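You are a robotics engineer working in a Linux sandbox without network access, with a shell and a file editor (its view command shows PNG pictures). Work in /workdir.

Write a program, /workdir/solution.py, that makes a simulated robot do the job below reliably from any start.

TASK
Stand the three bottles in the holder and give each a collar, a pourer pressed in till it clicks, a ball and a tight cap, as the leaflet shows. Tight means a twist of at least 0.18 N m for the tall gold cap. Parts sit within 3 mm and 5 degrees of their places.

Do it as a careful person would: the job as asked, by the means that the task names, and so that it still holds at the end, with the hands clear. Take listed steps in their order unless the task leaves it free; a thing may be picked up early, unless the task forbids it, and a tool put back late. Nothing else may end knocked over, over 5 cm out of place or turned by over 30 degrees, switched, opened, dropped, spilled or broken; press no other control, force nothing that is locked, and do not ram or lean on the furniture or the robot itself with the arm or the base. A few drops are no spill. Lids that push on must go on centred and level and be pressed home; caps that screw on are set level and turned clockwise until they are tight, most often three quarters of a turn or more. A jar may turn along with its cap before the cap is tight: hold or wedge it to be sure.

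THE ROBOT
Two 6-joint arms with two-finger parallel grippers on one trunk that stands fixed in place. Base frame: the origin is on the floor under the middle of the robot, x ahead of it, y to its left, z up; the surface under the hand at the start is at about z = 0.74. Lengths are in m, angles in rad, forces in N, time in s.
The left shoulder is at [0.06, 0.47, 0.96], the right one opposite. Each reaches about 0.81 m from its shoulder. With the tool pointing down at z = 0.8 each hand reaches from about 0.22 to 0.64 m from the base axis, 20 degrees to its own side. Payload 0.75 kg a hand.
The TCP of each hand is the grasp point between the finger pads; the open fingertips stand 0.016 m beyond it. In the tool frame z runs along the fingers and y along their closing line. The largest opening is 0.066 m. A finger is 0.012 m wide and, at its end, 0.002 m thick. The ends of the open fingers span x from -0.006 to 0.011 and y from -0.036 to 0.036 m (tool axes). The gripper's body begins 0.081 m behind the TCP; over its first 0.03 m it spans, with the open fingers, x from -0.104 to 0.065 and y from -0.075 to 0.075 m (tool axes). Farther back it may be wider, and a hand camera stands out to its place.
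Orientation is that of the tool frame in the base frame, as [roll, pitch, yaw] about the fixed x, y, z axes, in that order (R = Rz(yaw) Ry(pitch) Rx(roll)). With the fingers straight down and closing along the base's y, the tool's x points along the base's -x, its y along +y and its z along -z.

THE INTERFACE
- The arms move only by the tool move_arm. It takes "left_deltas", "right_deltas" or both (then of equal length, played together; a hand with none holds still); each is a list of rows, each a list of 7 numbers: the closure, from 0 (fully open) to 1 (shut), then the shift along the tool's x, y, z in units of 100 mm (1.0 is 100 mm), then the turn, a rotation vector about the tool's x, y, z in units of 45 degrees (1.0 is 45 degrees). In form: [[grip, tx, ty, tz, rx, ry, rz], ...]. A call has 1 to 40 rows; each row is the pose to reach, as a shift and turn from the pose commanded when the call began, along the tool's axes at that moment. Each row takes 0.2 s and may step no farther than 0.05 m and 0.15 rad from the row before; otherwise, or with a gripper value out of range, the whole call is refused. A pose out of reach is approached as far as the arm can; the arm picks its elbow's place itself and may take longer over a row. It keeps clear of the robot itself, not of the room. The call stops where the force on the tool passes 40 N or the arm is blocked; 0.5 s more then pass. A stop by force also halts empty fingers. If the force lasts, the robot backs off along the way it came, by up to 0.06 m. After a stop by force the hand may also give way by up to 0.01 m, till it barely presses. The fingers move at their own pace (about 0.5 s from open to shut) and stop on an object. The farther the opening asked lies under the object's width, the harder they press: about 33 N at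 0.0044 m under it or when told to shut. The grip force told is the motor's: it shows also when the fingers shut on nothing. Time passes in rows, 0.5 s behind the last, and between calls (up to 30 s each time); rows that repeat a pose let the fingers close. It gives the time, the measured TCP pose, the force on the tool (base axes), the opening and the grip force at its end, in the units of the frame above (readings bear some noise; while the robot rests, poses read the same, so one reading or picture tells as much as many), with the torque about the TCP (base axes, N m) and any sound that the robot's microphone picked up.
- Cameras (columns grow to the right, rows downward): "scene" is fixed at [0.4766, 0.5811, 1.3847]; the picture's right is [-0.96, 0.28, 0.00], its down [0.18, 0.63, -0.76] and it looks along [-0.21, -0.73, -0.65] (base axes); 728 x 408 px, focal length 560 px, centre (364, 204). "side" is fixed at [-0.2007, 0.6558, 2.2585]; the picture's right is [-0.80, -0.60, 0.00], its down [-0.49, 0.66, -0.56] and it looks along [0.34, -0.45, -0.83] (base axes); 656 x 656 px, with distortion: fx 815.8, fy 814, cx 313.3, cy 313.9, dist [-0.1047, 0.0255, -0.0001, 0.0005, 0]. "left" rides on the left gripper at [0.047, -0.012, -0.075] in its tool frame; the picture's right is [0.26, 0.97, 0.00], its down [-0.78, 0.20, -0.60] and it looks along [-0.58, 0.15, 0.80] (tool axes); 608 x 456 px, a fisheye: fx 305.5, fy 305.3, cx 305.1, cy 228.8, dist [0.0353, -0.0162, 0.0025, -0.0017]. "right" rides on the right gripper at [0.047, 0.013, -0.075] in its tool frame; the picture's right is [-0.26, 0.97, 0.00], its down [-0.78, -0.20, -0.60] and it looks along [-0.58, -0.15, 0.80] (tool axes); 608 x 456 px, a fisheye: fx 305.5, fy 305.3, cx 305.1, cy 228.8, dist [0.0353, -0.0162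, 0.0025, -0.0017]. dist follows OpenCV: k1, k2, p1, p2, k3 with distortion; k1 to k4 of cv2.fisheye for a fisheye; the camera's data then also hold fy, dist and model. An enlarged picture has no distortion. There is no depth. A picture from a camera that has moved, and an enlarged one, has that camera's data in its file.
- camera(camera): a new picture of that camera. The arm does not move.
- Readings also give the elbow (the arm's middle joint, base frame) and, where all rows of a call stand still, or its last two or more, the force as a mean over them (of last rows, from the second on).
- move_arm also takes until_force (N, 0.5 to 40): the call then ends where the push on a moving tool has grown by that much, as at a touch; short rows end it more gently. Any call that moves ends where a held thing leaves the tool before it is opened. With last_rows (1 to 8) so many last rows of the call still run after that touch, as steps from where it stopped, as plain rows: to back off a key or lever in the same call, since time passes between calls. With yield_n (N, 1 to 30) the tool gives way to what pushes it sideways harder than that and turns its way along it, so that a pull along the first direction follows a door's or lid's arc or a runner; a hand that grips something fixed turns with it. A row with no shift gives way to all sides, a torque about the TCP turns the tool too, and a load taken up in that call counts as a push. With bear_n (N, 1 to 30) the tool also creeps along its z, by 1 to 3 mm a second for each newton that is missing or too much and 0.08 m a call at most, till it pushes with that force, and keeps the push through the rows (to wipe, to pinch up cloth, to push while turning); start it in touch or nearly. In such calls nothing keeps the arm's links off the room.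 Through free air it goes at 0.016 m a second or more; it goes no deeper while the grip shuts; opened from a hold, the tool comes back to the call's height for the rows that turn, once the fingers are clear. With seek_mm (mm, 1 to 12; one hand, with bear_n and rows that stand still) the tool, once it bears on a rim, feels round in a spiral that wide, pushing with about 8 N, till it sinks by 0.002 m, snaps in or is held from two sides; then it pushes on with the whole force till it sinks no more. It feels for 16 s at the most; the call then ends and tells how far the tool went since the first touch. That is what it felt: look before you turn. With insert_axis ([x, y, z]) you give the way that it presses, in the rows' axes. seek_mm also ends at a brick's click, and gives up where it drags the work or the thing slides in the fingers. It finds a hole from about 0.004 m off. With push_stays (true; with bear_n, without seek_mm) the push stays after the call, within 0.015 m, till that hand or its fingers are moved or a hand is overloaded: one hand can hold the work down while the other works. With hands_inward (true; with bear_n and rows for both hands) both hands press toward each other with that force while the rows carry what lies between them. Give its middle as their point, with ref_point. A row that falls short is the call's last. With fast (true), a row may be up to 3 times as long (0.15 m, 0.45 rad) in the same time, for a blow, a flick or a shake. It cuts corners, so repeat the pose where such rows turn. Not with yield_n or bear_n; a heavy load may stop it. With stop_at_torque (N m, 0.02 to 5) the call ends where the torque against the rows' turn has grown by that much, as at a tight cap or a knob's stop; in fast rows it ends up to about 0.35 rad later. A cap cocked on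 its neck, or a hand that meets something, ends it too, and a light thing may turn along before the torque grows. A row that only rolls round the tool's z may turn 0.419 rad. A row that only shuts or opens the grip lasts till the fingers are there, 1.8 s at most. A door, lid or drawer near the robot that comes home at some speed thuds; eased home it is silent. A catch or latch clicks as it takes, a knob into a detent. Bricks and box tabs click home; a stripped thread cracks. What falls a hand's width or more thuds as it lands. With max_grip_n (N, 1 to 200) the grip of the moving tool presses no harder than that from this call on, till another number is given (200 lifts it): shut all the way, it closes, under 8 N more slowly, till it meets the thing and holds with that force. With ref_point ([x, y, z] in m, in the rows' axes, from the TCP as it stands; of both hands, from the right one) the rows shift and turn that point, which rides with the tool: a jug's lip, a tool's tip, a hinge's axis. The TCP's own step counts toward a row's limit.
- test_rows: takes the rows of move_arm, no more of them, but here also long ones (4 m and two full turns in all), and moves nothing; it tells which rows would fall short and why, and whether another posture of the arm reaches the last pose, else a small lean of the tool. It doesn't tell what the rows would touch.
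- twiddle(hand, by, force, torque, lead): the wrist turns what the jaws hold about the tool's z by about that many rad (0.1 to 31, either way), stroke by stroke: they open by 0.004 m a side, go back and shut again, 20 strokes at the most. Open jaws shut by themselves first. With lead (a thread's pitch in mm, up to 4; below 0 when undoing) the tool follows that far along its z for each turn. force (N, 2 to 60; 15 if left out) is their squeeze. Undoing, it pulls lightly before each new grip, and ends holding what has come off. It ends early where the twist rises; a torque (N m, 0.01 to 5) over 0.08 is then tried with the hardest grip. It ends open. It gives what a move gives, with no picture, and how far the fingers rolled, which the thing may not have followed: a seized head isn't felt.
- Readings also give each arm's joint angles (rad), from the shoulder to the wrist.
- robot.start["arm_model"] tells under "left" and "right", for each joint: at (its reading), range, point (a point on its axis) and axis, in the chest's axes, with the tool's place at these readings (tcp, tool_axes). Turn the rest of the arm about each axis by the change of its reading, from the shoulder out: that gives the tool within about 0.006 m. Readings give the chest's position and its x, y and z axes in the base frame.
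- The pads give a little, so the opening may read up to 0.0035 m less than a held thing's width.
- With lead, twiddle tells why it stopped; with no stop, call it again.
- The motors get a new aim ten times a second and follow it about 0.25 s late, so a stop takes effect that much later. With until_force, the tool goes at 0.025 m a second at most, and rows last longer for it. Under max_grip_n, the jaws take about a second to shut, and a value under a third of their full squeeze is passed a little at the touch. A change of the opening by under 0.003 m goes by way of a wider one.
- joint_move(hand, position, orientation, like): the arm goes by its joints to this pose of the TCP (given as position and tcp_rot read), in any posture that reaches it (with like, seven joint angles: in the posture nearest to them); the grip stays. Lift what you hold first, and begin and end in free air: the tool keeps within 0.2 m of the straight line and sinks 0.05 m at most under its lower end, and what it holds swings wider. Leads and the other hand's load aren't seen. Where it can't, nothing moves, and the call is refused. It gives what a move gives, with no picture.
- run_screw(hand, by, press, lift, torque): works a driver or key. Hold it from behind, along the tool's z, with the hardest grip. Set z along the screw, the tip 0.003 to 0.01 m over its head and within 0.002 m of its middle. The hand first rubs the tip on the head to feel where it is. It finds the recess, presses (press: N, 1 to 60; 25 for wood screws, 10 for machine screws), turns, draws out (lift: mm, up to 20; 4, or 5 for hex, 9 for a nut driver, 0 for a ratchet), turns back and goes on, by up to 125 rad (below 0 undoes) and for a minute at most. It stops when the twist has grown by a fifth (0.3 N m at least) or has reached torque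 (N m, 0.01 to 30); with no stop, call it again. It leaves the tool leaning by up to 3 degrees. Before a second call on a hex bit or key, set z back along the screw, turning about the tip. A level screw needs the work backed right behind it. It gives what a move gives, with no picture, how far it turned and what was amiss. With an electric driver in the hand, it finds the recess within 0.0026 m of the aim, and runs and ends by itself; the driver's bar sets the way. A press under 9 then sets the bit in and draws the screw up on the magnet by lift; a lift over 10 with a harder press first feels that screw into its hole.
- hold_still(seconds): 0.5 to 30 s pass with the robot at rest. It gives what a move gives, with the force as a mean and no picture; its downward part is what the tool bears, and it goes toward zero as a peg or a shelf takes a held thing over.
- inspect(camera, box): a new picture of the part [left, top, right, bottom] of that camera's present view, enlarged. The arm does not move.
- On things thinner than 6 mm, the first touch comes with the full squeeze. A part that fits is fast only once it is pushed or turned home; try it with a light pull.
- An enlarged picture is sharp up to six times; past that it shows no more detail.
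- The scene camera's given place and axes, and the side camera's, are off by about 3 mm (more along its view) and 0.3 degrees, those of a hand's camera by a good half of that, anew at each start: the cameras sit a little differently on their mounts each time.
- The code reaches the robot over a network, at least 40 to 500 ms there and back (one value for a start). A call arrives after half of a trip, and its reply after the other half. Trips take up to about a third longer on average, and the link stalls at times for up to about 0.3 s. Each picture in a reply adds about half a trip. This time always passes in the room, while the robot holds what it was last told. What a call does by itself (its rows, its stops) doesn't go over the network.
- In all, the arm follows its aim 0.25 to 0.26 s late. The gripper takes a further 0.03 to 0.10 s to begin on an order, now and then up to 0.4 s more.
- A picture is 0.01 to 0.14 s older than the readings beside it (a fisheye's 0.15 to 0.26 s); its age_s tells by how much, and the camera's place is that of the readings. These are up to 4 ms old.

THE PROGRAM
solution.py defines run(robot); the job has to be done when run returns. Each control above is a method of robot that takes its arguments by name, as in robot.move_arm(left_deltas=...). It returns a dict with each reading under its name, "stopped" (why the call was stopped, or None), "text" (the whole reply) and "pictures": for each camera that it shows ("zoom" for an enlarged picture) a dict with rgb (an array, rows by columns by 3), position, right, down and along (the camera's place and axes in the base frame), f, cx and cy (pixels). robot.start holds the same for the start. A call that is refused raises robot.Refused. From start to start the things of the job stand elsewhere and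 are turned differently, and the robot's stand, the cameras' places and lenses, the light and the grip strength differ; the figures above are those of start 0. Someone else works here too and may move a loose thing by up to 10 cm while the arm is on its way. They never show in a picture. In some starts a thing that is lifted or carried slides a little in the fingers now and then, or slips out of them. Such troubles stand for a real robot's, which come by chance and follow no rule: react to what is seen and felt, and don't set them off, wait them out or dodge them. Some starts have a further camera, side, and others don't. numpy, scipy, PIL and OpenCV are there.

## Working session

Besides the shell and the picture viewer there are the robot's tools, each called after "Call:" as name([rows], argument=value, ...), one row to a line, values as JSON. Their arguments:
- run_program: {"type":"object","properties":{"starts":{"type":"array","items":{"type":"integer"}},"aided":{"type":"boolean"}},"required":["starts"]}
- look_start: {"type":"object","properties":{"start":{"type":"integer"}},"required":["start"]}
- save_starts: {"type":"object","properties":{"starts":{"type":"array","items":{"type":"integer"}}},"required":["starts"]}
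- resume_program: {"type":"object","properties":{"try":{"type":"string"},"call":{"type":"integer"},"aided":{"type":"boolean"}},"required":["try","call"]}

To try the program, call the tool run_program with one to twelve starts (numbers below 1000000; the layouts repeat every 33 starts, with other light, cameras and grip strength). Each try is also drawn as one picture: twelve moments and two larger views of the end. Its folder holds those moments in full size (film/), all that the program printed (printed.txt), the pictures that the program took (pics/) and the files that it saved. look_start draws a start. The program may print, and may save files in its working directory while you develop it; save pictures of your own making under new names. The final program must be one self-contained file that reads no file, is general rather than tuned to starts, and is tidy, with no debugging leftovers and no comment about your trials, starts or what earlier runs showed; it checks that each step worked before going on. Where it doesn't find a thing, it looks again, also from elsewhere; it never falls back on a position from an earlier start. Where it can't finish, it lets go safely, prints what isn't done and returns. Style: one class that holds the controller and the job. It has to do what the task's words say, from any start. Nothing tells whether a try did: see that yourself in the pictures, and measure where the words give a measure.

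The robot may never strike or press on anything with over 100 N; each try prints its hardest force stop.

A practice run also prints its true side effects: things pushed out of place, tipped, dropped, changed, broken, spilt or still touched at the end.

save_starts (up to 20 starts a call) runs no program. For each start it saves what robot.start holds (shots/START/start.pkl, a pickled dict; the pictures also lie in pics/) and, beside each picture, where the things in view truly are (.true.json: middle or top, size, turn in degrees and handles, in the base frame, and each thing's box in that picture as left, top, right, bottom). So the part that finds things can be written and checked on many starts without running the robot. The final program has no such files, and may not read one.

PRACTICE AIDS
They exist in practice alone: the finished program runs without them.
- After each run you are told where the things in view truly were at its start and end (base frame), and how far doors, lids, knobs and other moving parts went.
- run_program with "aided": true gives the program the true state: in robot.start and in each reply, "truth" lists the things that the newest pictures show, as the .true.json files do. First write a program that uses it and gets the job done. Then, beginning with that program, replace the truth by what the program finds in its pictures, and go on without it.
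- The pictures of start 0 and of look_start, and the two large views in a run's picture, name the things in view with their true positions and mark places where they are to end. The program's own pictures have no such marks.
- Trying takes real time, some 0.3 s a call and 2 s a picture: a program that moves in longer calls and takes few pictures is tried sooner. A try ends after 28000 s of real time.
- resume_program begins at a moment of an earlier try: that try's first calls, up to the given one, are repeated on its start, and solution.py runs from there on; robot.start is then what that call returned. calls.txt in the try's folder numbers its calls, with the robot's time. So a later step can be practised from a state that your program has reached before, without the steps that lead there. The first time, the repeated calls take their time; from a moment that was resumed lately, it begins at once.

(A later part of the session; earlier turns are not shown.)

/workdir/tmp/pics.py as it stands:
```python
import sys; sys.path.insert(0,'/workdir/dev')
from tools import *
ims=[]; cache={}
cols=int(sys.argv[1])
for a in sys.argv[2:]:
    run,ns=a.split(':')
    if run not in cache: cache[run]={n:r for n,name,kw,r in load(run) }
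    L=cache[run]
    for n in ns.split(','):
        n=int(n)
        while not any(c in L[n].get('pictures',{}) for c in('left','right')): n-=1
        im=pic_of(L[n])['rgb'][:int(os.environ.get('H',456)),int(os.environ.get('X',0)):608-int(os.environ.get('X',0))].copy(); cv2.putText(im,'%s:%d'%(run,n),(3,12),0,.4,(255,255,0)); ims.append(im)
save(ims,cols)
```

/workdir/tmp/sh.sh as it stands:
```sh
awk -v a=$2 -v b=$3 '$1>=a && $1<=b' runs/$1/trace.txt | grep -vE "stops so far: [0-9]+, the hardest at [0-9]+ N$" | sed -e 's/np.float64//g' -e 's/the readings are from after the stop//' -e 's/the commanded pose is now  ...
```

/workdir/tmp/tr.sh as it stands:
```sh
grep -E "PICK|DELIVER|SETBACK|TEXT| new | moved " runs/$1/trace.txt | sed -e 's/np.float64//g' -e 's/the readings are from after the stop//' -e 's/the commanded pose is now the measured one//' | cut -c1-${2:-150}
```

Call:
run_program(starts=[23,27,56,60,89,93])

```text
start 23: the program ran to its end; ended at 295 s after 139 calls; force stops 0; side effects: none; picture: runs/043_start23/film.png
truly, at the start (base frame, m): small red bottle middle [0.395, 0.24, 0.815], turned 31.0 degrees; neck collar middle [0.559, -0.326, 0.746], turned 158.0 degrees; valve ball middle [0.255, -0.08, 0.746], turned 150.0 degrees; small red bottle middle [0.501, 0.141, 0.815], turned -178.0 degrees; neck collar middle [0.611, -0.16, 0.746], turned -106.0 degrees; valve ball middle [0.5, 0.035, 0.746], turned 53.0 degrees; small red bottle middle [0.483, 0.334, 0.815], turned 18.0 degrees; neck collar middle [0.53, -0.407, 0.746], turned -126.0 degrees; valve ball middle [0.404, 0.063, 0.752], turned 73.0 degrees; pourer middle [0.309, -0.039, 0.753], turned 25.0 degrees; tall gold cap middle [0.549, 0.043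, 0.759], turned -47.0 degrees; pourer middle [0.369, -0.392, 0.753], turned -36.0 degrees; tall gold cap middle [0.537, -0.229, 0.759], turned 28.0 degrees; pourer middle [0.442, -0.426, 0.753], turned 149.0 degrees; tall gold cap middle [0.651, -0.353, 0.759], turned 115.0 degrees; ball rest middle [0.535, -0.08, 0.744], turned -90.0 degrees
truly, at the end (base frame, m): small red bottle middle [0.41, -0.142, 0.821], turned 11.0 degrees; neck collar middle [0.559, -0.326, 0.746], turned 158.0 degrees; valve ball middle [0.255, -0.08, 0.746], turned 150.0 degrees; small red bottle middle [0.41, -0.05, 0.821], turned 162.0 degrees; neck collar middle [0.611, -0.16, 0.746], turned -106.0 degrees; valve ball middle [0.424, -0.347, 0.746], turned 30.0 degrees; small red bottle middle [0.41, 0.042, 0.821], turned -11.0 degrees; neck collar middle [0.53, -0.407, 0.746], turned -126.0 degrees; valve ball middle [0.341, -0.305, 0.746], turned 68.0 degrees; pourer middle [0.309, -0.039, 0.753], turned 25.0 degrees; tall gold cap middle [0.549, 0.043, 0.759], turned -47.0 degrees; pourer middle [0.369, -0.392, 0.753], turned -36.0 degrees; tall gold cap middle [0.537, -0.229, 0.759], turned 28.0 degrees; pourer middle [0.442, -0.426, 0.753], turned 149.0 degrees; tall gold cap middle [0.651, -0.353, 0.759], turned 115.0 degrees
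Not done: place 1 lacks its collar, pourer, ball, cap; place 2 lacks its collar, pourer, ball, cap; place 3 lacks its collar, pourer, ball, cap.

start 27: the program ran to its end; ended at 436 s after 179 calls; force stops 3, the hardest at 40 N; side effects: none; picture: runs/043_start27/film.png
truly, at the start (base frame, m): small red bottle middle [0.582, 0.198, 0.815], turned -122.0 degrees; neck collar middle [0.317, -0.07, 0.746], turned 154.0 degrees; valve ball middle [0.513, -0.017, 0.746], turned -2.0 degrees; small red bottle middle [0.474, 0.134, 0.815], turned -135.0 degrees; neck collar middle [0.43, -0.31, 0.746], turned -55.0 degrees; valve ball middle [0.235, -0.115, 0.746], turned 65.0 degrees; small red bottle middle [0.417, 0.265, 0.815], turned 64.0 degrees; neck collar middle [0.568, -0.438, 0.746], turned -92.0 degrees; valve ball middle [0.411, -0.032, 0.752], turned -98.0 degrees; pourer middle [0.465, -0.198, 0.753], turned 112.0 degrees; tall gold cap middle [0.492, -0.448, 0.759], turned 24.0 degrees; pourer middle [0.539, -0.244, 0.753], turned -146.0 degrees; tall gold cap middle [0.328, -0.284, 0.759], turned -119.0 degrees; pourer middle [0.303, -0.218, 0.753], turned 144.0 degrees; tall gold cap middle [0.595, -0.076, 0.759], turned -114.0 degrees; ball rest middle [0.535, -0.13, 0.744], turned -90.0 degrees
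truly, at the end (base frame, m): small red bottle middle [0.409, -0.1, 0.821], turned 117.0 degrees; neck collar middle [0.317, -0.07, 0.746], turned 154.0 degrees; valve ball middle [0.509, -0.345, 0.746], turned -48.0 degrees; small red bottle middle [0.409, -0.008, 0.821], turned -115.0 degrees; neck collar middle [0.43, -0.31, 0.746], turned -55.0 degrees; valve ball middle [0.235, -0.115, 0.746], turned 65.0 degrees; small red bottle middle [0.41, -0.192, 0.821], turned 45.0 degrees; neck collar middle [0.568, -0.438, 0.746], turned -92.0 degrees; valve ball middle [0.299, 0.24, 0.746], turned -127.0 degrees; pourer middle [0.34, -0.429, 0.753], turned 82.0 degrees; tall gold cap middle [0.492, -0.448, 0.759], turned 24.0 degrees; pourer middle [0.539, -0.244, 0.753], turned -146.0 degrees; tall gold cap middle [0.328, -0.284, 0.759], turned -119.0 degrees; pourer middle [0.303, -0.218, 0.753], turned 144.0 degrees; tall gold cap middle [0.595, -0.076, 0.759], turned -114.0 degrees
Trying again: the left arm was stopped: stopped in row 2 (left hand): the force on the tool passed its limit at 40 N (the readings are from after the stop); the commanded pose is now the measured one.
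Trying again: the left arm was stopped: stopped in row 2 (left hand): the force on the tool passed its limit at 40 N (the readings are from after the stop); the commanded pose is now the measured one.
Trying again: the left arm was stopped: stopped in row 20 (left hand): the force on the tool passed its limit at 40 N (the readings are from after the stop); the commanded pose is now the measured one.
Not done: place 1 lacks its collar, pourer, ball, cap; place 2 lacks its collar, pourer, ball, cap; place 3 lacks its collar, pourer, ball, cap.

start 56: the program ran to its end; ended at 285 s after 132 calls; force stops 0; side effects: none; picture: runs/043_start56/film.png
truly, at the start (base frame, m): small red bottle middle [0.395, 0.24, 0.815], turned 31.0 degrees; neck collar middle [0.559, -0.326, 0.746], turned 158.0 degrees; valve ball middle [0.255, -0.08, 0.746], turned 150.0 degrees; small red bottle middle [0.501, 0.141, 0.815], turned -178.0 degrees; neck collar middle [0.611, -0.16, 0.746], turned -106.0 degrees; valve ball middle [0.5, 0.035, 0.746], turned 53.0 degrees; small red bottle middle [0.483, 0.334, 0.815], turned 18.0 degrees; neck collar middle [0.53, -0.407, 0.746], turned -126.0 degrees; valve ball middle [0.404, 0.063, 0.752], turned 73.0 degrees; pourer middle [0.309, -0.039, 0.753], turned 25.0 degrees; tall gold cap middle [0.549, 0.043, 0.759], turned -47.0 degrees; pourer middle [0.369, -0.392, 0.753], turned -36.0 degrees; tall gold cap middle [0.537, -0.229, 0.759], turned 28.0 degrees; pourer middle [0.442, -0.426, 0.753], turned 149.0 degrees; tall gold cap middle [0.651, -0.353, 0.759], turned 115.0 degrees; ball rest middle [0.535, -0.08, 0.744], turned -90.0 degrees
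truly, at the end (base frame, m): small red bottle middle [0.41, -0.143, 0.821], turned 11.0 degrees; neck collar middle [0.559, -0.326, 0.746], turned 158.0 degrees; valve ball middle [0.255, -0.08, 0.746], turned 150.0 degrees; small red bottle middle [0.41, -0.051, 0.821], turned 161.0 degrees; neck collar middle [0.611, -0.16, 0.746], turned -106.0 degrees; valve ball middle [0.425, -0.348, 0.746], turned 31.0 degrees; small red bottle middle [0.41, 0.043, 0.821], turned -12.0 degrees; neck collar middle [0.53, -0.407, 0.746], turned -126.0 degrees; valve ball middle [0.342, -0.304, 0.746], turned 65.0 degrees; pourer middle [0.309, -0.039, 0.753], turned 25.0 degrees; tall gold cap middle [0.549, 0.043, 0.759], turned -47.0 degrees; pourer middle [0.369, -0.392, 0.753], turned -36.0 degrees; tall gold cap middle [0.537, -0.229, 0.759], turned 28.0 degrees; pourer middle [0.442, -0.426, 0.753], turned 149.0 degrees; tall gold cap middle [0.651, -0.353, 0.759], turned 115.0 degrees
Not done: place 1 lacks its collar, pourer, ball, cap; place 2 lacks its collar, pourer, ball, cap; place 3 lacks its collar, pourer, ball, cap.

start 60: the program ran to its end; ended at 304 s after 150 calls; force stops 0; side effects: none; picture: runs/043_start60/film.png
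truly, at the start (base frame, m): small red bottle middle [0.582, 0.198, 0.815], turned -122.0 degrees; neck collar middle [0.317, -0.07, 0.746], turned 154.0 degrees; small red bottle middle [0.474, 0.134, 0.815], turned -135.0 degrees; neck collar middle [0.43, -0.31, 0.746], turned -55.0 degrees; valve ball middle [0.235, -0.115, 0.746], turned 65.0 degrees; small red bottle middle [0.417, 0.265, 0.815], turned 64.0 degrees; neck collar middle [0.568, -0.438, 0.746], turned -92.0 degrees; valve ball middle [0.411, -0.032, 0.752], turned -98.0 degrees; pourer middle [0.465, -0.198, 0.753], turned 112.0 degrees; tall gold cap middle [0.492, -0.448, 0.759], turned 24.0 degrees; pourer middle [0.539, -0.244, 0.753], turned -146.0 degrees; tall gold cap middle [0.328, -0.284, 0.759], turned -119.0 degrees; pourer middle [0.303, -0.218, 0.753], turned 144.0 degrees; tall gold cap middle [0.595, -0.076, 0.759], turned -114.0 degrees; ball rest middle [0.535, -0.13, 0.744], turned -90.0 degrees
truly, at the end (base frame, m): small red bottle middle [0.41, -0.099, 0.821], turned -92.0 degrees; neck collar middle [0.317, -0.07, 0.746], turned 154.0 degrees; small red bottle middle [0.411, -0.191, 0.821], turned -154.0 degrees; neck collar middle [0.43, -0.31, 0.746], turned -55.0 degrees; valve ball middle [0.235, -0.115, 0.746], turned 65.0 degrees; small red bottle middle [0.411, -0.008, 0.821], turned -96.0 degrees; neck collar middle [0.568, -0.438, 0.746], turned -92.0 degrees; valve ball middle [0.299, 0.158, 0.746], turned -60.0 degrees; pourer middle [0.38, -0.428, 0.753], turned 82.0 degrees; tall gold cap middle [0.492, -0.448, 0.759], turned 24.0 degrees; pourer middle [0.539, -0.244, 0.753], turned -146.0 degrees; tall gold cap middle [0.328, -0.284, 0.759],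 turned -119.0 degrees; pourer middle [0.303, -0.218, 0.753], turned 144.0 degrees; tall gold cap middle [0.595, -0.076, 0.759], turned -114.0 degrees
Not done: place 1 lacks its collar, pourer, ball, cap; place 2 lacks its collar, pourer, ball, cap; place 3 lacks its collar, pourer, ball, cap.

start 89: the program ran to its end; ended at 393 s after 184 calls; force stops 2, the hardest at 40 N; side effects: none; picture: runs/043_start89/film.png
truly, at the start (base frame, m): small red bottle middle [0.395, 0.24, 0.815], turned 31.0 degrees; neck collar middle [0.559, -0.326, 0.746], turned 158.0 degrees; valve ball middle [0.255, -0.08, 0.746], turned 150.0 degrees; small red bottle middle [0.501, 0.141, 0.815], turned -178.0 degrees; neck collar middle [0.611, -0.16, 0.746], turned -106.0 degrees; valve ball middle [0.5, 0.035, 0.746], turned 53.0 degrees; small red bottle middle [0.483, 0.334, 0.815], turned 18.0 degrees; neck collar middle [0.53, -0.407, 0.746], turned -126.0 degrees; valve ball middle [0.404, 0.063, 0.752], turned 73.0 degrees; pourer middle [0.309, -0.039, 0.753], turned 25.0 degrees; tall gold cap middle [0.549, 0.043, 0.759], turned -47.0 degrees; pourer middle [0.369, -0.392, 0.753], turned -36.0 degrees; tall gold cap middle [0.537, -0.229, 0.759], turned 28.0 degrees; pourer middle [0.442, -0.426, 0.753], turned 149.0 degrees; tall gold cap middle [0.651, -0.353, 0.759], turned 115.0 degrees; ball rest middle [0.535, -0.08, 0.744], turned -90.0 degrees
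truly, at the end (base frame, m): small red bottle middle [0.41, -0.142, 0.821], turned -101.0 degrees; neck collar middle [0.559, -0.326, 0.746], turned 158.0 degrees; valve ball middle [0.255, -0.08, 0.746], turned 150.0 degrees; small red bottle middle [0.41, -0.05, 0.821], turned -138.0 degrees; neck collar middle [0.611, -0.16, 0.746], turned -106.0 degrees; valve ball middle [0.297, 0.198, 0.746], turned 144.0 degrees; small red bottle middle [0.41, 0.043, 0.821], turned 38.0 degrees; neck collar middle [0.53, -0.407, 0.746], turned -126.0 degrees; valve ball middle [0.298, 0.071, 0.746], turned 93.0 degrees; pourer middle [0.309, -0.039, 0.753], turned 25.0 degrees; tall gold cap middle [0.549, 0.043, 0.759], turned -47.0 degrees; pourer middle [0.369, -0.392, 0.753], turned -36.0 degrees; tall gold cap middle [0.537, -0.229, 0.759], turned 28.0 degrees; pourer middle [0.442, -0.426, 0.753], turned 149.0 degrees; tall gold cap middle [0.651, -0.353, 0.759], turned 115.0 degrees
Trying again: the right arm was stopped: stopped in row 2 (right hand): the force on the tool passed its limit at 40 N (the readings are from after the stop); the commanded pose is now the measured one.
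Trying again: the right arm was stopped: stopped in row 2 (right hand): the force on the tool passed its limit at 40 N (the readings are from after the stop); the commanded pose is now the measured one.
Trying again: something is in the way of the right hand.
Not done: place 1 lacks its collar, pourer, ball, cap; place 2 lacks its collar, pourer, ball, cap; place 3 lacks its collar, pourer, ball, cap.

start 93: the program ran to its end; ended at 420 s after 197 calls; force stops 2, the hardest at 40 N; side effects: none; picture: runs/043_start93/film.png
truly, at the start (base frame, m): small red bottle middle [0.582, 0.198, 0.815], turned -122.0 degrees; neck collar middle [0.317, -0.07, 0.746], turned 154.0 degrees; valve ball middle [0.513, -0.017, 0.746], turned -2.0 degrees; small red bottle middle [0.474, 0.134, 0.815], turned -135.0 degrees; neck collar middle [0.43, -0.31, 0.746], turned -55.0 degrees; valve ball middle [0.235, -0.115, 0.746], turned 65.0 degrees; small red bottle middle [0.417, 0.265, 0.815], turned 64.0 degrees; neck collar middle [0.568, -0.438, 0.746], turned -92.0 degrees; valve ball middle [0.411, -0.032, 0.752], turned -98.0 degrees; pourer middle [0.465, -0.198, 0.753], turned 112.0 degrees; tall gold cap middle [0.492, -0.448, 0.759], turned 24.0 degrees; pourer middle [0.539, -0.244, 0.753], turned -146.0 degrees; tall gold cap middle [0.328, -0.284, 0.759], turned -119.0 degrees; pourer middle [0.303, -0.218, 0.753], turned 144.0 degrees; tall gold cap middle [0.595, -0.076, 0.759], turned -114.0 degrees; ball rest middle [0.535, -0.13, 0.744], turned -90.0 degrees
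truly, at the end (base frame, m): small red bottle middle [0.41, -0.101, 0.821], turned -105.0 degrees; neck collar middle [0.317, -0.07, 0.746], turned 154.0 degrees; valve ball middle [0.508, -0.345, 0.746], turned -37.0 degrees; small red bottle middle [0.41, -0.193, 0.821], turned -155.0 degrees; neck collar middle [0.43, -0.31, 0.746], turned -55.0 degrees; valve ball middle [0.235, -0.115, 0.746], turned 65.0 degrees; small red bottle middle [0.41, -0.009, 0.821], turned -86.0 degrees; neck collar middle [0.568, -0.438, 0.746], turned -92.0 degrees; valve ball middle [0.301, 0.155, 0.746], turned -121.0 degrees; pourer middle [0.341, -0.429, 0.753], turned 81.0 degrees; tall gold cap middle [0.492, -0.448, 0.759], turned 24.0 degrees; pourer middle [0.539, -0.244, 0.753], turned -146.0 degrees; tall gold cap middle [0.328, -0.284, 0.759], turned -119.0 degrees; pourer middle [0.303, -0.218, 0.753], turned 144.0 degrees; tall gold cap middle [0.595, -0.076, 0.759], turned -114.0 degrees
Trying again: the left arm was stopped: stopped in row 2 (left hand): the force on the tool passed its limit at 40 N (the readings are from after the stop); the commanded pose is now the measured one.
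Trying again: the left arm was stopped: stopped in row 2 (left hand): the force on the tool passed its limit at 40 N (the readings are from after the stop); the commanded pose is now the measured one.
Not done: place 1 lacks its collar, pourer, ball, cap; place 2 lacks its collar, pourer, ball, cap; place 3 lacks its collar, pourer, ball, cap.
```

```bash
cd /workdir; for s in 27 89 93 60; do sh tmp/tr.sh 043_start$s 120 | grep -v TEXT | head -11; echo; done; sh tmp/sh.sh 043_start27 20 45 150 | grep -v group | head -50
```

```text
19 50/166 PICK right pourer [ 0.469 -0.197  0.74 ] [0. 0. 1.] lean 0.0 az 350 cost 0.8 pourer [ 0.344 -0.43   0.74 ] [0.
27 100/237 DELIVER right pourer pourer [ 0.344 -0.43   0.74 ] az -40
36 115/274 PICK right ball [ 0.516 -0.016  0.74 ] [0. 0. 1.] lean 0.56 az 30 cost 4.2 ball [ 0.512 -0.346  0.74 ] [0. 0.
45 140/314 DELIVER right ball ball [ 0.512 -0.346  0.74 ] az -10
53 154/348 PICK left ball [ 0.413 -0.032  0.746] [0. 0. 1.] lean 0.56 az 270 cost 11.8 ball [0.302 0.242 0.74 ] [0. 0. 1
61 186/391 SETBACK the left arm was stopped: stopped in row 2 (left hand): the force on the tool passed its limit at 40 
63 189/404 PICK left ball [ 0.414 -0.034  0.747] [0. 0. 1.] lean 0.56 az 270 cost 13.5 ball [0.302 0.242 0.74 ] [0. 0. 1
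70 209/438 SETBACK the left arm was stopped: stopped in row 2 (left hand): the force on the tool passed its limit at 40 
72 212/454 PICK left ball [ 0.414 -0.033  0.748] [0. 0. 1.] lean -0.35 az 90 cost 11.9 ball [0.302 0.242 0.74 ] [0. 0. 1
86 248/513 DELIVER left ball ball [0.302 0.242 0.74 ] az 60
94 263/539 PICK left bottle [0.476 0.134 0.74 ] [0. 0. 1.] lean -0.17 az 70 cost 1.5 ring [ 0.412 -0.008  0.746] [0. 0. 

19 44/148 PICK right ball [0.408 0.066 0.746] [0. 0. 1.] lean 0.56 az 100 cost 12.5 ball [ 0.344 -0.304  0.74 ] [0. 0. 1
22 88/218 PICK right ball [0.408 0.069 0.745] [0. 0. 1.] lean 0.56 az 100 cost 16.5 ball [ 0.47  -0.304  0.74 ] [0. 0. 1
31 105/247 SETBACK the right arm was stopped: stopped in row 2 (right hand): the force on the tool passed its limit at 4
33 108/258 PICK right ball [0.408 0.07  0.743] [0. 0. 1.] lean 0.7 az 100 cost 20.1 ball [ 0.47  -0.304  0.74 ] [0. 0. 1
39 123/281 SETBACK the right arm was stopped: stopped in row 2 (right hand): the force on the tool passed its limit at 4
41 125/294 PICK right ball [0.408 0.071 0.744] [0. 0. 1.] lean -0.52 az 280 cost 20.6 ball [ 0.344 -0.304  0.74 ] [0. 0.
56 156/342 SETBACK something is in the way of the right hand
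57 158/353 PICK left ball [0.407 0.065 0.744] [0. 0. 1.] lean -0.17 az 290 cost 16.2 ball [0.302 0.074 0.74 ] [0. 0. 1.]
73 197/405 DELIVER left ball ball [0.302 0.074 0.74 ] az -50
81 208/440 PICK left ball [0.503 0.037 0.74 ] [0. 0. 1.] lean 0.0 az 250 cost 7.0 ball [0.302 0.2   0.74 ] [0. 0. 1.]
95 237/488 DELIVER left ball ball [0.302 0.2   0.74 ] az -20

19 46/160 PICK right pourer [ 0.47  -0.196  0.74 ] [0. 0. 1.] lean 0.0 az 350 cost 0.7 pourer [ 0.344 -0.43   0.74 ] [0.
29 96/233 DELIVER right pourer pourer [ 0.344 -0.43   0.74 ] az -40
38 109/266 PICK left ball [ 0.413 -0.031  0.746] [0. 0. 1.] lean 0.56 az 270 cost 11.7 ball [0.302 0.158 0.74 ] [0. 0. 1
46 136/310 SETBACK the left arm was stopped: stopped in row 2 (left hand): the force on the tool passed its limit at 40 
48 139/325 PICK left ball [ 0.415 -0.032  0.746] [0. 0. 1.] lean 0.56 az 270 cost 13.2 ball [0.302 0.158 0.74 ] [0. 0. 1
55 156/350 SETBACK the left arm was stopped: stopped in row 2 (left hand): the force on the tool passed its limit at 40 
57 158/362 PICK left ball [ 0.415 -0.032  0.747] [0. 0. 1.] lean -0.35 az 90 cost 13.3 ball [0.302 0.158 0.74 ] [0. 0. 1
67 187/400 DELIVER left ball ball [0.302 0.158 0.74 ] az 70
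77 200/440 PICK right ball [ 0.517 -0.017  0.74 ] [0. 0. 1.] lean 0.42 az 50 cost 4.1 ball [ 0.512 -0.346  0.74 ] [0. 0.
93 240/504 DELIVER right ball ball [ 0.512 -0.346  0.74 ] az 20
103 254/532 PICK left bottle [0.417 0.267 0.74 ] [0. 0. 1.] lean -0.17 az 310 cost 2.4 ring [ 0.412 -0.007  0.746] [0. 0

19 43/124 PICK left ball [ 0.414 -0.031  0.746] [0. 0. 1.] lean 0.56 az 270 cost 12.6 ball [0.302 0.158 0.74 ] [0. 0. 1.
28 81/175 DELIVER left ball ball [0.302 0.158 0.74 ] az -50
35 90/200 PICK right pourer [ 0.469 -0.197  0.74 ] [0. 0. 1.] lean 0.0 az 350 cost 0.8 pourer [ 0.386 -0.43   0.74 ] [0.
45 118/241 DELIVER right pourer pourer [ 0.386 -0.43   0.74 ] az -40
53 128/272 PICK right ball [ 0.516 -0.016  0.74 ] [0. 0. 1.] lean 0.56 az 30 cost 4.1 ball [ 0.512 -0.346  0.74 ] [0. 0.
61 149/300 DELIVER right ball ball [ 0.512 -0.346  0.74 ] az -20
71 162/322 PICK left bottle [0.417 0.266 0.74 ] [0. 0. 1.] lean -0.17 az 310 cost 2.4 ring [ 0.413 -0.009  0.746] [0. 0.
79 179/350 DELIVER left bottle ring [ 0.413 -0.009  0.746] az 150
89 196/387 PICK left bottle [0.584 0.201 0.74 ] [0. 0. 1.] lean 0.56 az 260 cost 6.9 ring [ 0.413 -0.1    0.746] [0. 0. 
96 208/413 DELIVER left bottle ring [ 0.413 -0.1    0.746] az -70
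112 232/472 PICK left bottle [0.476 0.135 0.74 ] [0. 0. 1.] lean 0.0 az 300 cost 0.9 bottle [0.302 0.032 0.74 ] [0. 0. 1

20 84/205 follow l miss [-8. 2. 6. 7. -6. -5.] .-+.-. F [10.6, 2.8, 7.0] w 0.0659
20 84/205 route right [ 0.473 -0.198 0.801] cost 0.40 h 1.072 via [0. 0.] gap 20 slack 0.16 dips 0 19 rows 0.0s
21 91/215 follow r miss [ 1. -3. 10. 0. -10. -4.] .++.-. F [0.8, -0.5, 4.8] w 0.0339
22 91/220 spot pourer [ 0.469 -0.197 0.74 ] d [-0.1 -0.9 0.6] score 0.62 share 1.00 col 0.63 [0. 0. 1.] [0.66 0.18 0.21 0.36]
22 91/220 spot ring [ 0.413 -0.192 0.746] d [ 0.7 -1.1 -0.5] score 0.73 share 0.55 col 0.92
22 91/220 settle [-0.8 -0.9 0. ]
23 94/224 follow r miss [-1. 3. -5. 2. 7. -5.] .+..-. F [0.0, -0.6, 4.5] w 0.0339
24 94/227 spot pourer [ 0.469 -0.198 0.74 ] d [-0.3 0.1 0.2] score 0.57 share 0.99 col 0.61
24 94/227 settle [-0.2 -0.3 -4. ]
25 97/229 follow r miss [-0. 4. -3. 0. -1. -3.] .+.+.. F [-13.9, -10.1, 3.1] w 0.0339
25 97/229 settle [ 0.3 0.3 -1.3]
27 100/237 follow r miss [-1. 1. -5. 0. 5. -0.] .--.+. F [-1.7, -1.1, -8.1] w 0.0211
27 100/237 DELIVER right pourer pourer [ 0.344 -0.43 0.74 ] az -40
27 100/237 route right [ 0.347 -0.433 0.81 ] cost 0.28 h 0.822 via [ 0. -0.06] gap 10 slack 0.36 dips 0 9 rows 0.0s
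28 104/244 follow r miss [-3. 5. -0. 4. 0. -4.] .++.-. F [3.3, 2.0, 6.5] w 0.0211
29 104/248 held pourer mid [ 3. -0.8 13.8] axis [-0.061 -0.027 -0.998] score 0.52 share 0.78
29 104/248 route right [ 0.346 -0.43 0.786] cost 0.00 h 0.811 via [0. 0.] gap 28 slack 0.25 dips 0 3 rows 0.0s
30 106/251 follow r miss [ 3. 3. 5. 0. -3. 1.] .++--+ F [4.3, 0.2, 5.2] w 0.0211
30 106/251 settle [-2.7 0.4 -2.8]
31 108/253 follow r miss [ 3. 0. 3. -1. 2. 2.] .++.-+ F [4.5, -0.2, 6.9] w 0.0211
31 108/253 settle [-1.9 0.4 -0.5]
32 109/255 follow r miss [-4. -1. -2. 7. 3. -8.] ...++- F [2.7, -0.7, 3.3] w 0.0211
32 109/255 settle [ 0.2 -0.3 -0.1]
33 110/258 follow r miss [-2. 0. 0. 3. -3. -6.] .+.--+ F [2.7, 1.2, 5.6] w 0.0211
33 110/258 lower [-0.5 0.2 -8.1] left -1.0
36 115/265 follow r miss [-0. 6. -1. -9. 1. 8.] .--++- F [-1.0, -1.3, -10.0] w 0.0363
36 115/274 PICK right ball [ 0.516 -0.016 0.74 ] [0. 0. 1.] lean 0.56 az 30 cost 4.2 ball [ 0.512 -0.346 0.74 ] [0. 0. 1.]
36 115/274 route right [ 0.514 -0.018 0.787] cost 0.50 h 0.836 via [0. 0.] gap 16 slack 0.26 dips 0 13 rows 0.1s
37 128/291 follow r miss [ 3. 2. -16. -3. -2. 3.] .++--+ F [-7.9, -8.2, 5.1] w 0.0254
38 128/294 spot ball [ 0.516 -0.016 0.74 ] d [ 0.3 -1.3 1.3] score 0.43 share 1.00 col 1.00
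38 128/294 settle [3.6 4.1 0. ]
39 130/297 follow r miss [-1. -1. 0. 4. 6. -6.] ...--+ F [2.1, 0.9, 3.7] w 0.0254
39 130/297 settle [ 0.6 -0.3 -2.6]
40 132/301 follow r miss [-3. 0. -5. -4. -4. 4.] .+.--+ F [-13.4, -14.8, 5.1] w 0.0254
41 132/303 spot ball [ 0.517 -0.017 0.74 ] d [ 1.3 0.6 -1.6] score 0.54 share 1.00 col 1.00
41 132/303 settle [ 3.7 0.8 -3.2]
42 134/305 follow r miss [-2. 3. -4. -9. -2. 10.] .+---+ F [-16.5, -16.9, 8.4] w 0.0254
42 134/305 settle [ 2.3 -0.6 -0.3]
43 136/307 follow r miss [-1. -5. 8. -2. -6. -4.] ...--+ F [-15.0, -15.9, 7.0] w 0.0254
43 136/307 settle [ 0.3 -0.6 -0.3]
45 140/314 follow r miss [-1. -1. -5. -7. 4. 6.] .-.++- F [14.4, 17.3, -8.8] w 0.0117
45 140/314 DELIVER right ball ball [ 0.512 -0.346 0.74 ] az -10
45 140/314 route right [ 0.517 -0.347 0.794] cost 0.38 h 0.806 via [-0.06 -0.12] gap 21 slack 0.20 dips 0 13 rows 0.0s
```

```bash
cd /workdir; sh tmp/sh.sh 043_start27 53 86 150 | head -64; sh tmp/tr.sh 043_start27 200 | grep -B3 "row 20"
```

```text
53 154/338 follow r miss [-0. 3. -3. -0. 1. 1.] .--.+. F [-2.2, -1.4, -7.9] w 0.0269
53 154/348 PICK left ball [ 0.413 -0.032 0.746] [0. 0. 1.] lean 0.56 az 270 cost 11.8 ball [0.302 0.242 0.74 ] [0. 0. 1.]
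53 154/348 route right [ 0.27 -0.55 1.07] cost 0.32 h 1.082 via [0. 0.] gap 35 slack 0.28 dips 0 19 rows 0.0s
54 169/363 follow r miss [-4. -3. 5. -2. -1. 3.] .-+.-. F [10.2, -1.6, 7.0] w 0.0269
54 169/363 route left [ 0.413 -0.026 0.793] cost 0.59 h 1.073 via [0. 0.] gap 5 slack 0.04 dips 0 24 rows 0.0s
55 178/374 follow l miss [ 2. -1. 8. 3. -9. 2.] .+++-- F [3.1, -3.7, 4.7] w 0.0191
56 178/378 spot ball [ 0.413 -0.032 0.746] d [ 1.2 -1.3 1.3] score 0.65 share 1.00 col 0.98
56 178/379 spot ring [ 0.412 -0.008 0.746] d [0.5 0.3 2. ] score 0.67 share 0.79 col 0.80
56 178/379 settle [0.2 1.6 0. ]
57 181/381 follow l miss [-2. -1. -7. -3. 3. 2.] ...-++ F [-1.2, 1.2, 2.6] w 0.0191
57 181/381 settle [ 2.3 -0.4 3.6]
58 182/383 follow l miss [-0. -0. -1. 8. -2. -9.] ...--+ F [-2.8, 4.7, 4.4] w 0.0191
58 182/383 settle [ 0.3 -1.2 4.3]
59 184/385 follow l miss [ 0. 14. 2. 8. -14. -5.] .+.+-- F [-11.7, 14.4, 14.5] w 0.0175
60 184/388 spot ball [ 0.414 -0.034 0.746] d [0. 1. 1.2] score 0.65 share 1.00 col 0.82
60 184/388 settle [ 0. -2.8 -10.9]
61 186/391 TEXT move_arm stopped in row 2 (left hand): the force on the tool passed its limit at 40 N (); 
61 186/391 SETBACK the left arm was stopped: stopped in row 2 (left hand): the force on the tool passed its limit at 40 N (); 
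62 188/392 follow l miss [-1. 21. 1. 2. 9. 3.] .---++ F [-1.6, 2.0, -7.5] w 0.0187
63 189/404 PICK left ball [ 0.414 -0.034 0.747] [0. 0. 1.] lean 0.56 az 270 cost 13.5 ball [0.302 0.242 0.74 ] [0. 0. 1.]
63 189/404 route left [ 0.414 -0.028 0.794] cost 0.00 h 0.833 via [0. 0.] gap 9 slack 0.32 dips 0 4 rows 0.0s
64 201/419 follow l miss [ 0. -2. 2. 4. -3. -1.] .+++-- F [-1.2, 3.0, 3.7] w 0.0187
65 201/423 spot ball [ 0.414 -0.034 0.747] d [-0.6 0.9 0.5] score 0.69 share 1.00 col 1.00
65 201/423 spot ring [ 0.413 -0.01 0.746] d [-0.6 2.3 2.1] score 0.64 share 0.77 col 0.81
65 201/423 settle [-0.8 4. 0. ]
66 203/426 follow l miss [-0. -2. 0. -5. 2. 3.] ...-++ F [-1.6, 1.5, 3.4] w 0.0187
66 203/426 settle [0.3 1.6 2.2]
67 204/429 follow l miss [ 0. 0. -5. 2. 2. 1.] ...-++ F [4.5, -2.4, 3.1] w 0.0187
67 204/429 settle [ 0.3 -0.9 4.5]
68 206/432 follow l miss [ 0. 16. 1. 1. -8. -3.] .+.+-- F [-12.9, 15.2, 14.0] w 0.0179
69 206/435 spot ball [ 0.414 -0.033 0.747] d [0.2 0.3 0.4] score 0.67 share 1.00 col 0.88
69 206/435 settle [ -0.5 -1.9 -13.2]
70 209/438 TEXT move_arm stopped in row 2 (left hand): the force on the tool passed its limit at 40 N (); 
70 209/438 SETBACK the left arm was stopped: stopped in row 2 (left hand): the force on the tool passed its limit at 40 N (); 
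71 210/441 follow l miss [ 0. 24. -9. -10. 7. 13.] .---++ F [-0.6, 0.5, -8.0] w 0.0191
72 212/454 PICK left ball [ 0.414 -0.033 0.748] [0. 0. 1.] lean -0.35 az 90 cost 11.9 ball [0.302 0.242 0.74 ] [0. 0. 1.]
72 212/454 route left [ 0.414 -0.022 0.792] cost 0.06 h 0.835 via [0. 0.] gap 7 slack 0.02 dips 1 26 rows 0.0s
74 232/482 follow l miss [ -0. 9. -14. -2. 8. 2.] .+++-- F [2.5, -2.0, 5.1] w 0.0191
75 232/485 spot ball [ 0.414 -0.033 0.748] d [-0.3 0.9 -0.6] score 0.64 share 1.00 col 0.98
75 232/486 spot ring [ 0.413 -0.01 0.746] d [-0.3 2.1 2.4] score 0.74 share 0.42 col 0.90
75 232/486 settle [0.2 3.9 0. ]
76 235/489 follow l miss [-0. -2. -0. -7. 9. 7.] ...-++ F [1.6, -1.8, 2.3] w 0.0191
76 235/489 settle [-0.2 2.2 1.9]
77 236/490 follow l miss [-1. -0. -1. 4. 3. -3.] ...-++ F [-2.2, 3.3, 3.2] w 0.0191
77 236/490 settle [-0.3 0.1 3.1]
78 238/493 follow l miss [-0. -2. 2. -1. -6. 0.] .+..-- F [-3.2, 3.9, 5.0] w 0.0191
79 238/496 spot ball [ 0.414 -0.032 0.748] d [ 0. -0.3 1.3] score 0.77 share 0.79 col 0.99
79 238/496 settle [ 1.3 -4.4 -2.7]
80 240/499 follow l miss [ 3. 4. -8. 1. 7. 3.] .+-..+ F [-16.4, 21.7, 6.7] w 0.0187
80 240/499 settle [-1.3 -1.7 -0. ]
81 241/500 follow l miss [ 1. -4. 9. 10. -11. -8.] ...+.- F [-18.7, 24.5, 7.0] w 0.0187
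81 241/500 settle [-1.3 -1.6 -0.1]
82 242/502 follow l miss [ 1. -1. 2. 11. -3. -6.] ...+.- F [-12.8, 18.5, 8.1] w 0.0183
82 242/502 settle [-1.4 -1.6 -0.1]
83 244/504 follow l miss [ 2. -0. -1. 3. 1. -1.] ...+.- F [1.7, 3.9, 9.1] w 0.0183
83 244/504 settle [-1.4 -1.5 -0.2]
84 245/506 follow l miss [ 1. -0. -0. 6. -1. -6.] ...+.- F [-14.5, 20.0, 7.3] w 0.0187
84 245/506 settle [-1.1 -1.5 -0.3]
86 248/512 follow l miss [ -5. -7. 6. 1. -12. -2.] .---++ F [-1.4, 1.8, -8.4] w 0.0117
86 248/513 DELIVER left ball ball [0.302 0.242 0.74 ] az 60
86 248/513 route left [0.304 0.245 0.794] cost 0.39 h 0.836 via [ 0. -0.12] gap 8 slack 0.28 dips 0 13 rows 0.1s
102 278/564 DELIVER left bottle ring [ 0.412 -0.008  0.746] az 90
115 299/606 PICK left bottle [0.585 0.201 0.74 ] [0. 0. 1.] lean 0.56 az 40 cost 6.8 ring [ 0.413 -0.1    0.746] [0. 0. 1.]
121 312/627 DELIVER left bottle ring [ 0.413 -0.1    0.746] az -60
122 317/639 TEXT move_arm stopped in row 20 (left hand): the force on the tool passed its limit at 40 N (); 
122 317/639 SETBACK the left arm was stopped: stopped in row 20 (left hand): the force on the tool passed its limit at 40 N (); 
```

```bash
cd /workdir; python tmp/pics.py 3 043_start27:56,60,69 043_start89:24,30,38
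```

```text
(no output)
```

View /workdir/tmp/m1.png

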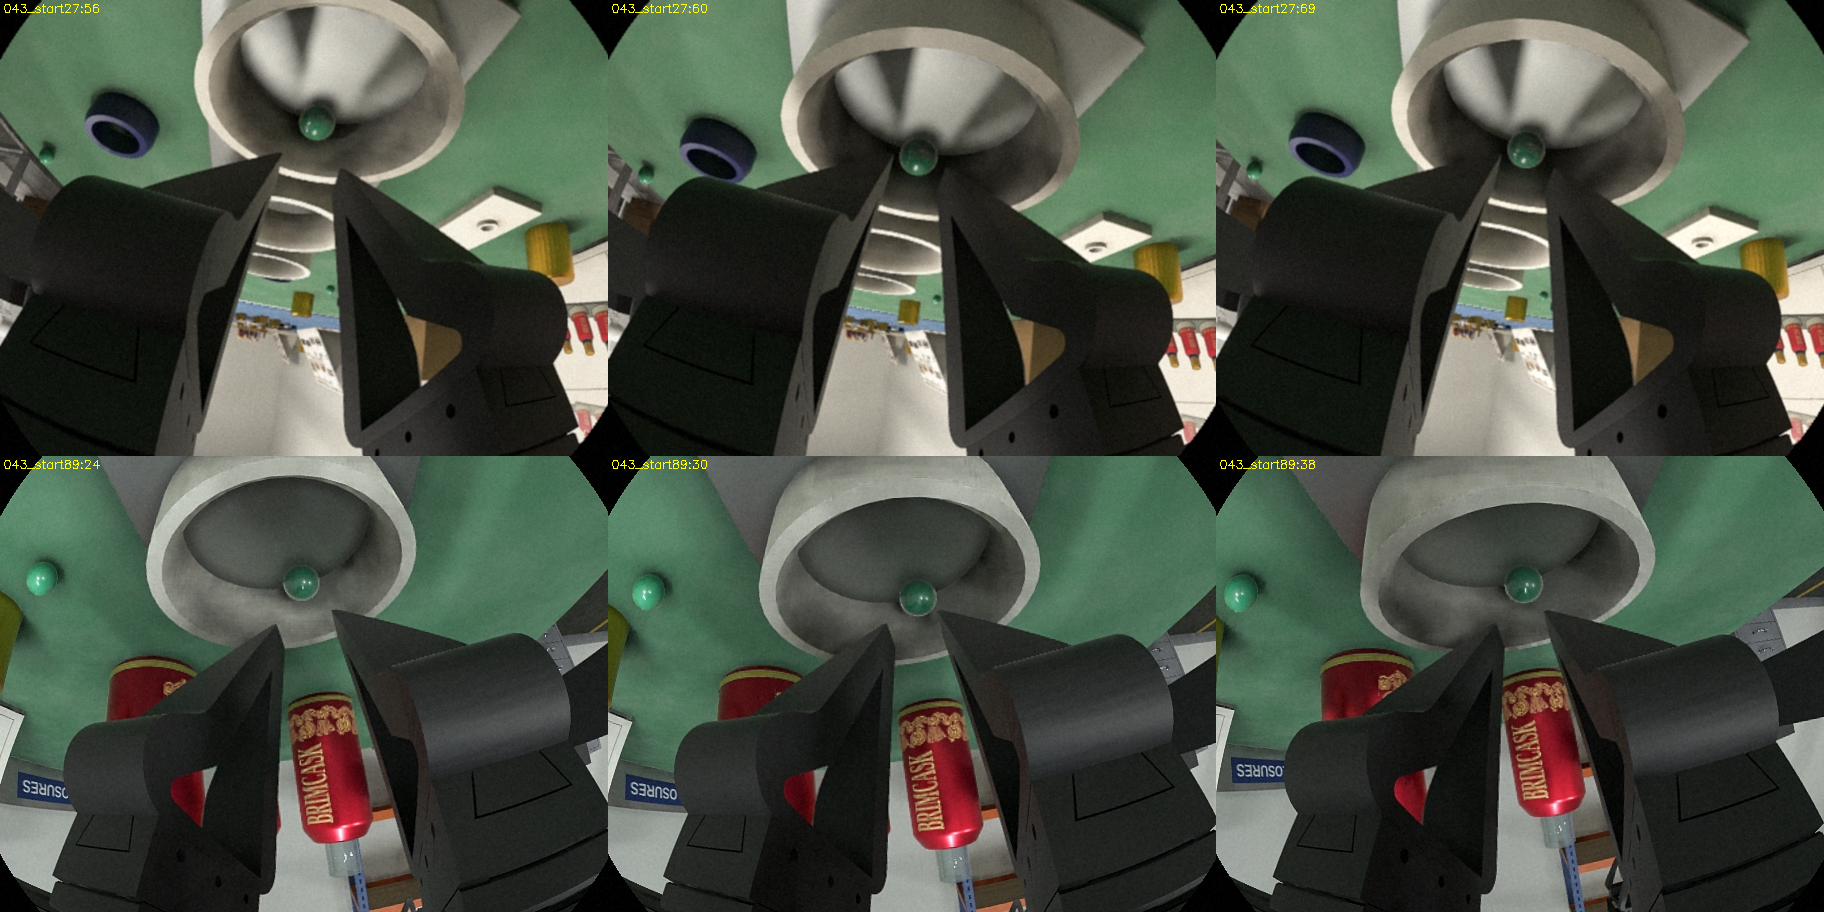

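```bash
cd /workdir; sh tmp/sh.sh 043_start27 115 130 190 | head -40; sh tmp/sh.sh 043_start89 19 40 150 | grep -v group
```

```text
115 299/605 follow l miss [ -0. 8. -16. 4. 5. -1.] ..-.++ F [0.1, 0.1, -7.7] w 0.0413
115 299/606 plan bottle [[9.0, 6.6], [9.6, 6.8]] 1 1
115 299/606 PICK left bottle [0.585 0.201 0.74 ] [0. 0. 1.] lean 0.56 az 40 cost 6.8 ring [ 0.413 -0.1 0.746] [0. 0. 1.]
115 299/606 route left [0.582 0.199 0.924] cost 0.26 h 0.936 via [0. 0.] gap 16 slack 0.02 dips 0 10 rows 0.0s
116 305/612 follow l miss [ -3. 1. -17. -0. 9. -9.] .++--+ F [1.6, -1.8, 2.6] w 0.0394
117 305/615 spot bottle [0.585 0.201 0.74 ] d [-0. -0.9 2.5] score 0.58 share 0.87 col 0.53
117 305/616 settle [1.7 0.4 0. ]
118 308/619 follow l miss [-1. -3. 0. -5. 1. 1.] .++.-+ F [0.4, -1.3, 4.8] w 0.0394
119 308/621 spot bottle [0.584 0.201 0.742] d [1.1 0.4 0.6] score 0.43 share 0.90 col 0.60
119 308/621 settle [ 0.7 0.6 -1.5]
121 312/627 follow l miss [-1. -1. -9. 10. 3. -4.] .--++- F [0.1, -0.6, -10.6] w 0.0261
121 312/627 DELIVER left bottle ring [ 0.413 -0.1 0.746] az -60
121 312/628 route left [ 0.332 -0.12 0.934] cost 0.54 h 0.946 via [ 0.12 -0.12] gap 20 slack 0.02 dips 1 16 rows 0.3s
122 317/639 TEXT move_arm stopped in row 20 (left hand): the force on the tool passed its limit at 40 N (); 
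122 317/639 SETBACK the left arm was stopped: stopped in row 20 (left hand): the force on the tool passed its limit at 40 N (); 
123 319/643 follow l miss [-0. 4. 15. 10. 3. -1.] .-.++- F [3.8, -6.7, -8.0] w 0.0261
124 320/646 DELIVER left bottle ring [ 0.413 -0.1 0.746] az -80
124 320/646 route left [ 0.33 -0.091 0.934] cost 0.08 h 0.984 via [0. 0.] gap 20 slack 0.09 dips 0 8 rows 0.0s
125 325/653 follow l miss [ 0. 2. -1. -11. 6. 8.] .+++-- F [1.9, -3.0, 4.2] w 0.0261
126 325/657 held bottle mid [ 3.7 0.3 13.5] axis [-0.525 0. -0.851] score 0.50 share 0.80
126 325/657 spot ring [ 0.413 -0.1 0.746] d [0.9 0.2 0.5] score 0.77 share 0.79 col 0.96
126 325/657 route left [ 0.413 -0.096 0.922] cost 0.08 h 0.936 via [0. 0.] gap 6 slack 0.15 dips 0 3 rows 0.0s
127 329/664 follow l miss [ -0. 4. -6. -12. 9. 10.] .+++-- F [-3.4, 3.4, 2.0] w 0.0261
127 329/664 settle [ 1.5 3.2 -2.4]
128 330/666 follow l miss [-1. -6. 9. -9. -5. 2.] ...-++ F [-13.9, 18.3, -2.3] w 0.0261
128 330/666 settle [2.3 2.2 0.4]
129 331/669 follow l miss [ 0. -0. -2. -2. 10. 4.] ...-.+ F [6.1, -8.3, 3.0] w 0.0261
129 331/669 settle [-1.4 2.1 1.1]
130 332/671 follow l miss [-0. -1. 1. 0. 5. 0.] ....+. F [5.0, -7.1, 3.1] w 0.0261
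130 332/671 settle [-1.4 1.6 1.6]
19 44/148 PICK right ball [0.408 0.066 0.746] [0. 0. 1.] lean 0.56 az 100 cost 12.5 ball [ 0.344 -0.304 0.74 ] [0. 0. 1.]
19 44/148 route left [0.27 0.55 1.07] cost 0.37 h 1.082 via [0. 0.] gap 132 slack 0.07 dips 0 15 rows 0.0s
20 79/193 follow l miss [-6. 1. 5. 1. -4. -2.] .-+.-. F [9.4, 2.0, 5.4] w 0.066
20 79/193 route right [0.409 0.06 0.793] cost 0.62 h 1.073 via [0. 0.] gap 5 slack 0.02 dips 0 26 rows 0.0s
21 88/205 follow r miss [ -1. 8. -13. -3. 5. 4.] .+++-- F [-5.7, -5.2, 3.5] w 0.0191
22 88/209 spot ball [0.408 0.066 0.746] d [-0.1 5.8 -3.4] score 0.73 share 1.00 col 1.00
22 88/210 spot ring [0.414 0.044 0.746] d [0.1 0.1 2.3] score 0.73 share 0.84 col 0.83
22 88/218 PICK right ball [0.408 0.069 0.745] [0. 0. 1.] lean 0.56 az 100 cost 16.5 ball [ 0.47 -0.304 0.74 ] [0. 0. 1.]
22 88/218 route right [0.409 0.063 0.792] cost 0.00 h 0.804 via [0. 0.] gap 6 slack 0.18 dips 0 2 rows 0.0s
23 98/230 follow r miss [ 2. 1. -9. -2. 8. 8.] ++-.-. F [-16.3, -21.6, 3.6] w 0.0191
24 98/233 spot ball [0.408 0.069 0.745] d [-0. 2.3 -2.2] score 0.78 share 1.00 col 1.00
24 98/234 spot ring [0.413 0.047 0.746] d [ 0.3 -3.2 2.4] score 0.74 share 0.81 col 0.72
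24 98/234 settle [ 0.5 -1.8 0. ]
25 100/236 follow r miss [-1. -1. 1. -0. 3. 1.] ...-++ F [-14.6, -16.8, 3.5] w 0.0191
25 100/236 settle [ 0. -1.4 0.6]
26 100/237 follow r miss [-1. -0. 1. -3. 5. 3.] ...-++ F [-17.8, -22.1, 3.4] w 0.0191
26 100/237 settle [-0.3 -1.8 0.5]
27 101/238 follow r miss [ 1. -3. 5. 0. 2. 4.] ...-++ F [-2.7, -3.0, 2.7] w 0.0191
27 101/238 settle [-1.2 -1.2 1.2]
28 102/239 follow r miss [-0. 0. -1. 5. 1. -5.] ....+. F [-10.6, -13.4, 2.2] w 0.0191
28 102/239 settle [-0.2 0.3 2.1]
29 104/242 follow r miss [ 2. 22. 2. 2. -17. -1.] .+.+-- F [-13.0, -18.4, 15.1] w 0.0173
30 104/245 spot ball [0.408 0.07 0.744] d [-0.2 2.4 -1.3] score 0.76 share 1.00 col 1.00
30 104/245 settle [ -2.9 4.6 -18.9]
31 105/247 TEXT move_arm stopped in row 2 (right hand): the force on the tool passed its limit at 40 N (); 
31 105/247 SETBACK the right arm was stopped: stopped in row 2 (right hand): the force on the tool passed its limit at 40 N (); 
32 107/249 follow r miss [ -1. 24. -11. -6. 19. 4.] .---++ F [-3.1, -2.5, -8.4] w 0.0191
33 108/258 PICK right ball [0.408 0.07 0.743] [0. 0. 1.] lean 0.7 az 100 cost 20.1 ball [ 0.47 -0.304 0.74 ] [0. 0. 1.]
33 108/258 route right [0.409 0.062 0.79 ] cost 0.00 h 0.835 via [0. 0.] gap 5 slack 0.20 dips 0 4 rows 0.0s
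34 118/269 follow r miss [ 1. -4. 20. 12. -6. -11.] .+-+-- F [0.4, -1.2, 3.8] w 0.0191
35 118/272 spot ball [0.408 0.07 0.743] d [-0.8 2.3 -0.1] score 0.82 share 1.00 col 1.00
35 118/273 spot ring [0.414 0.047 0.746] d [ 0.1 -2.7 2.5] score 0.73 share 0.82 col 0.73
35 118/273 settle [-3.1 -3.4 0. ]
36 120/274 follow r miss [-0. -1. -5. 2. 4. -1.] ...-++ F [0.4, 0.9, 2.0] w 0.0191
36 120/274 settle [ 0.6 -0. 3.8]
37 121/277 follow r miss [ 4. 24. 7. 2. -23. -4.] .+-+-- F [-10.3, -18.2, 19.7] w 0.0165
38 121/279 spot ball [0.407 0.072 0.743] d [0.2 0.4 0.2] score 0.79 share 1.00 col 1.00
38 121/279 settle [ -3.1 2.3 -20.6]
39 123/281 TEXT move_arm stopped in row 2 (right hand): the force on the tool passed its limit at 40 N (); 
39 123/281 SETBACK the right arm was stopped: stopped in row 2 (right hand): the force on the tool passed its limit at 40 N (); 
40 124/283 follow r miss [ 0. 18. 1. -4. 7. 6.] .-.-++ F [7.8, 9.2, -8.8] w 0.0193
```

```bash
cd /workdir/tmp; cat st.py | head -40; ls ../runs/043_start27 | grep state | head -8;  ls ../runs/043_start89 | grep state | head -20
```

```text
import sys; sys.path.insert(0,'/workdir/dev')
from tools import *
def state(run,n):
    L=load(run); j=Job.__new__(Job); vars(j).update(pickle.load(open('/workdir/runs/%s/state%d.pkl'%(run,n),'rb'))); j.robot=Fake(L); j.rings=j.known('ring'); j.relief=j.relief.astype(float)
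    j.reply=[r for k,name,kw,r in L if k<=n and 'left_position' in r][-1]; j.L={k:(name,kw,r) for k,name,kw,r in L}
    return j
def view_at(j,n):
    name,kw,r=j.L[n]; j.reply=[j.L[k][2] for k in range(n+1) if 'left_position' in j.L[k][2]][-1]; return j.located(j.view_of(kw['camera'],pic_of(r)))
state0.pkl
state102.pkl
state115.pkl
state121.pkl
state124.pkl
state139.pkl
state147.pkl
state155.pkl
state0.pkl
state102.pkl
state108.pkl
state120.pkl
state128.pkl
state144.pkl
state154.pkl
state162.pkl
state171.pkl
state19.pkl
state22.pkl
state33.pkl
state41.pkl
state57.pkl
state73.pkl
state81.pkl
state95.pkl
```

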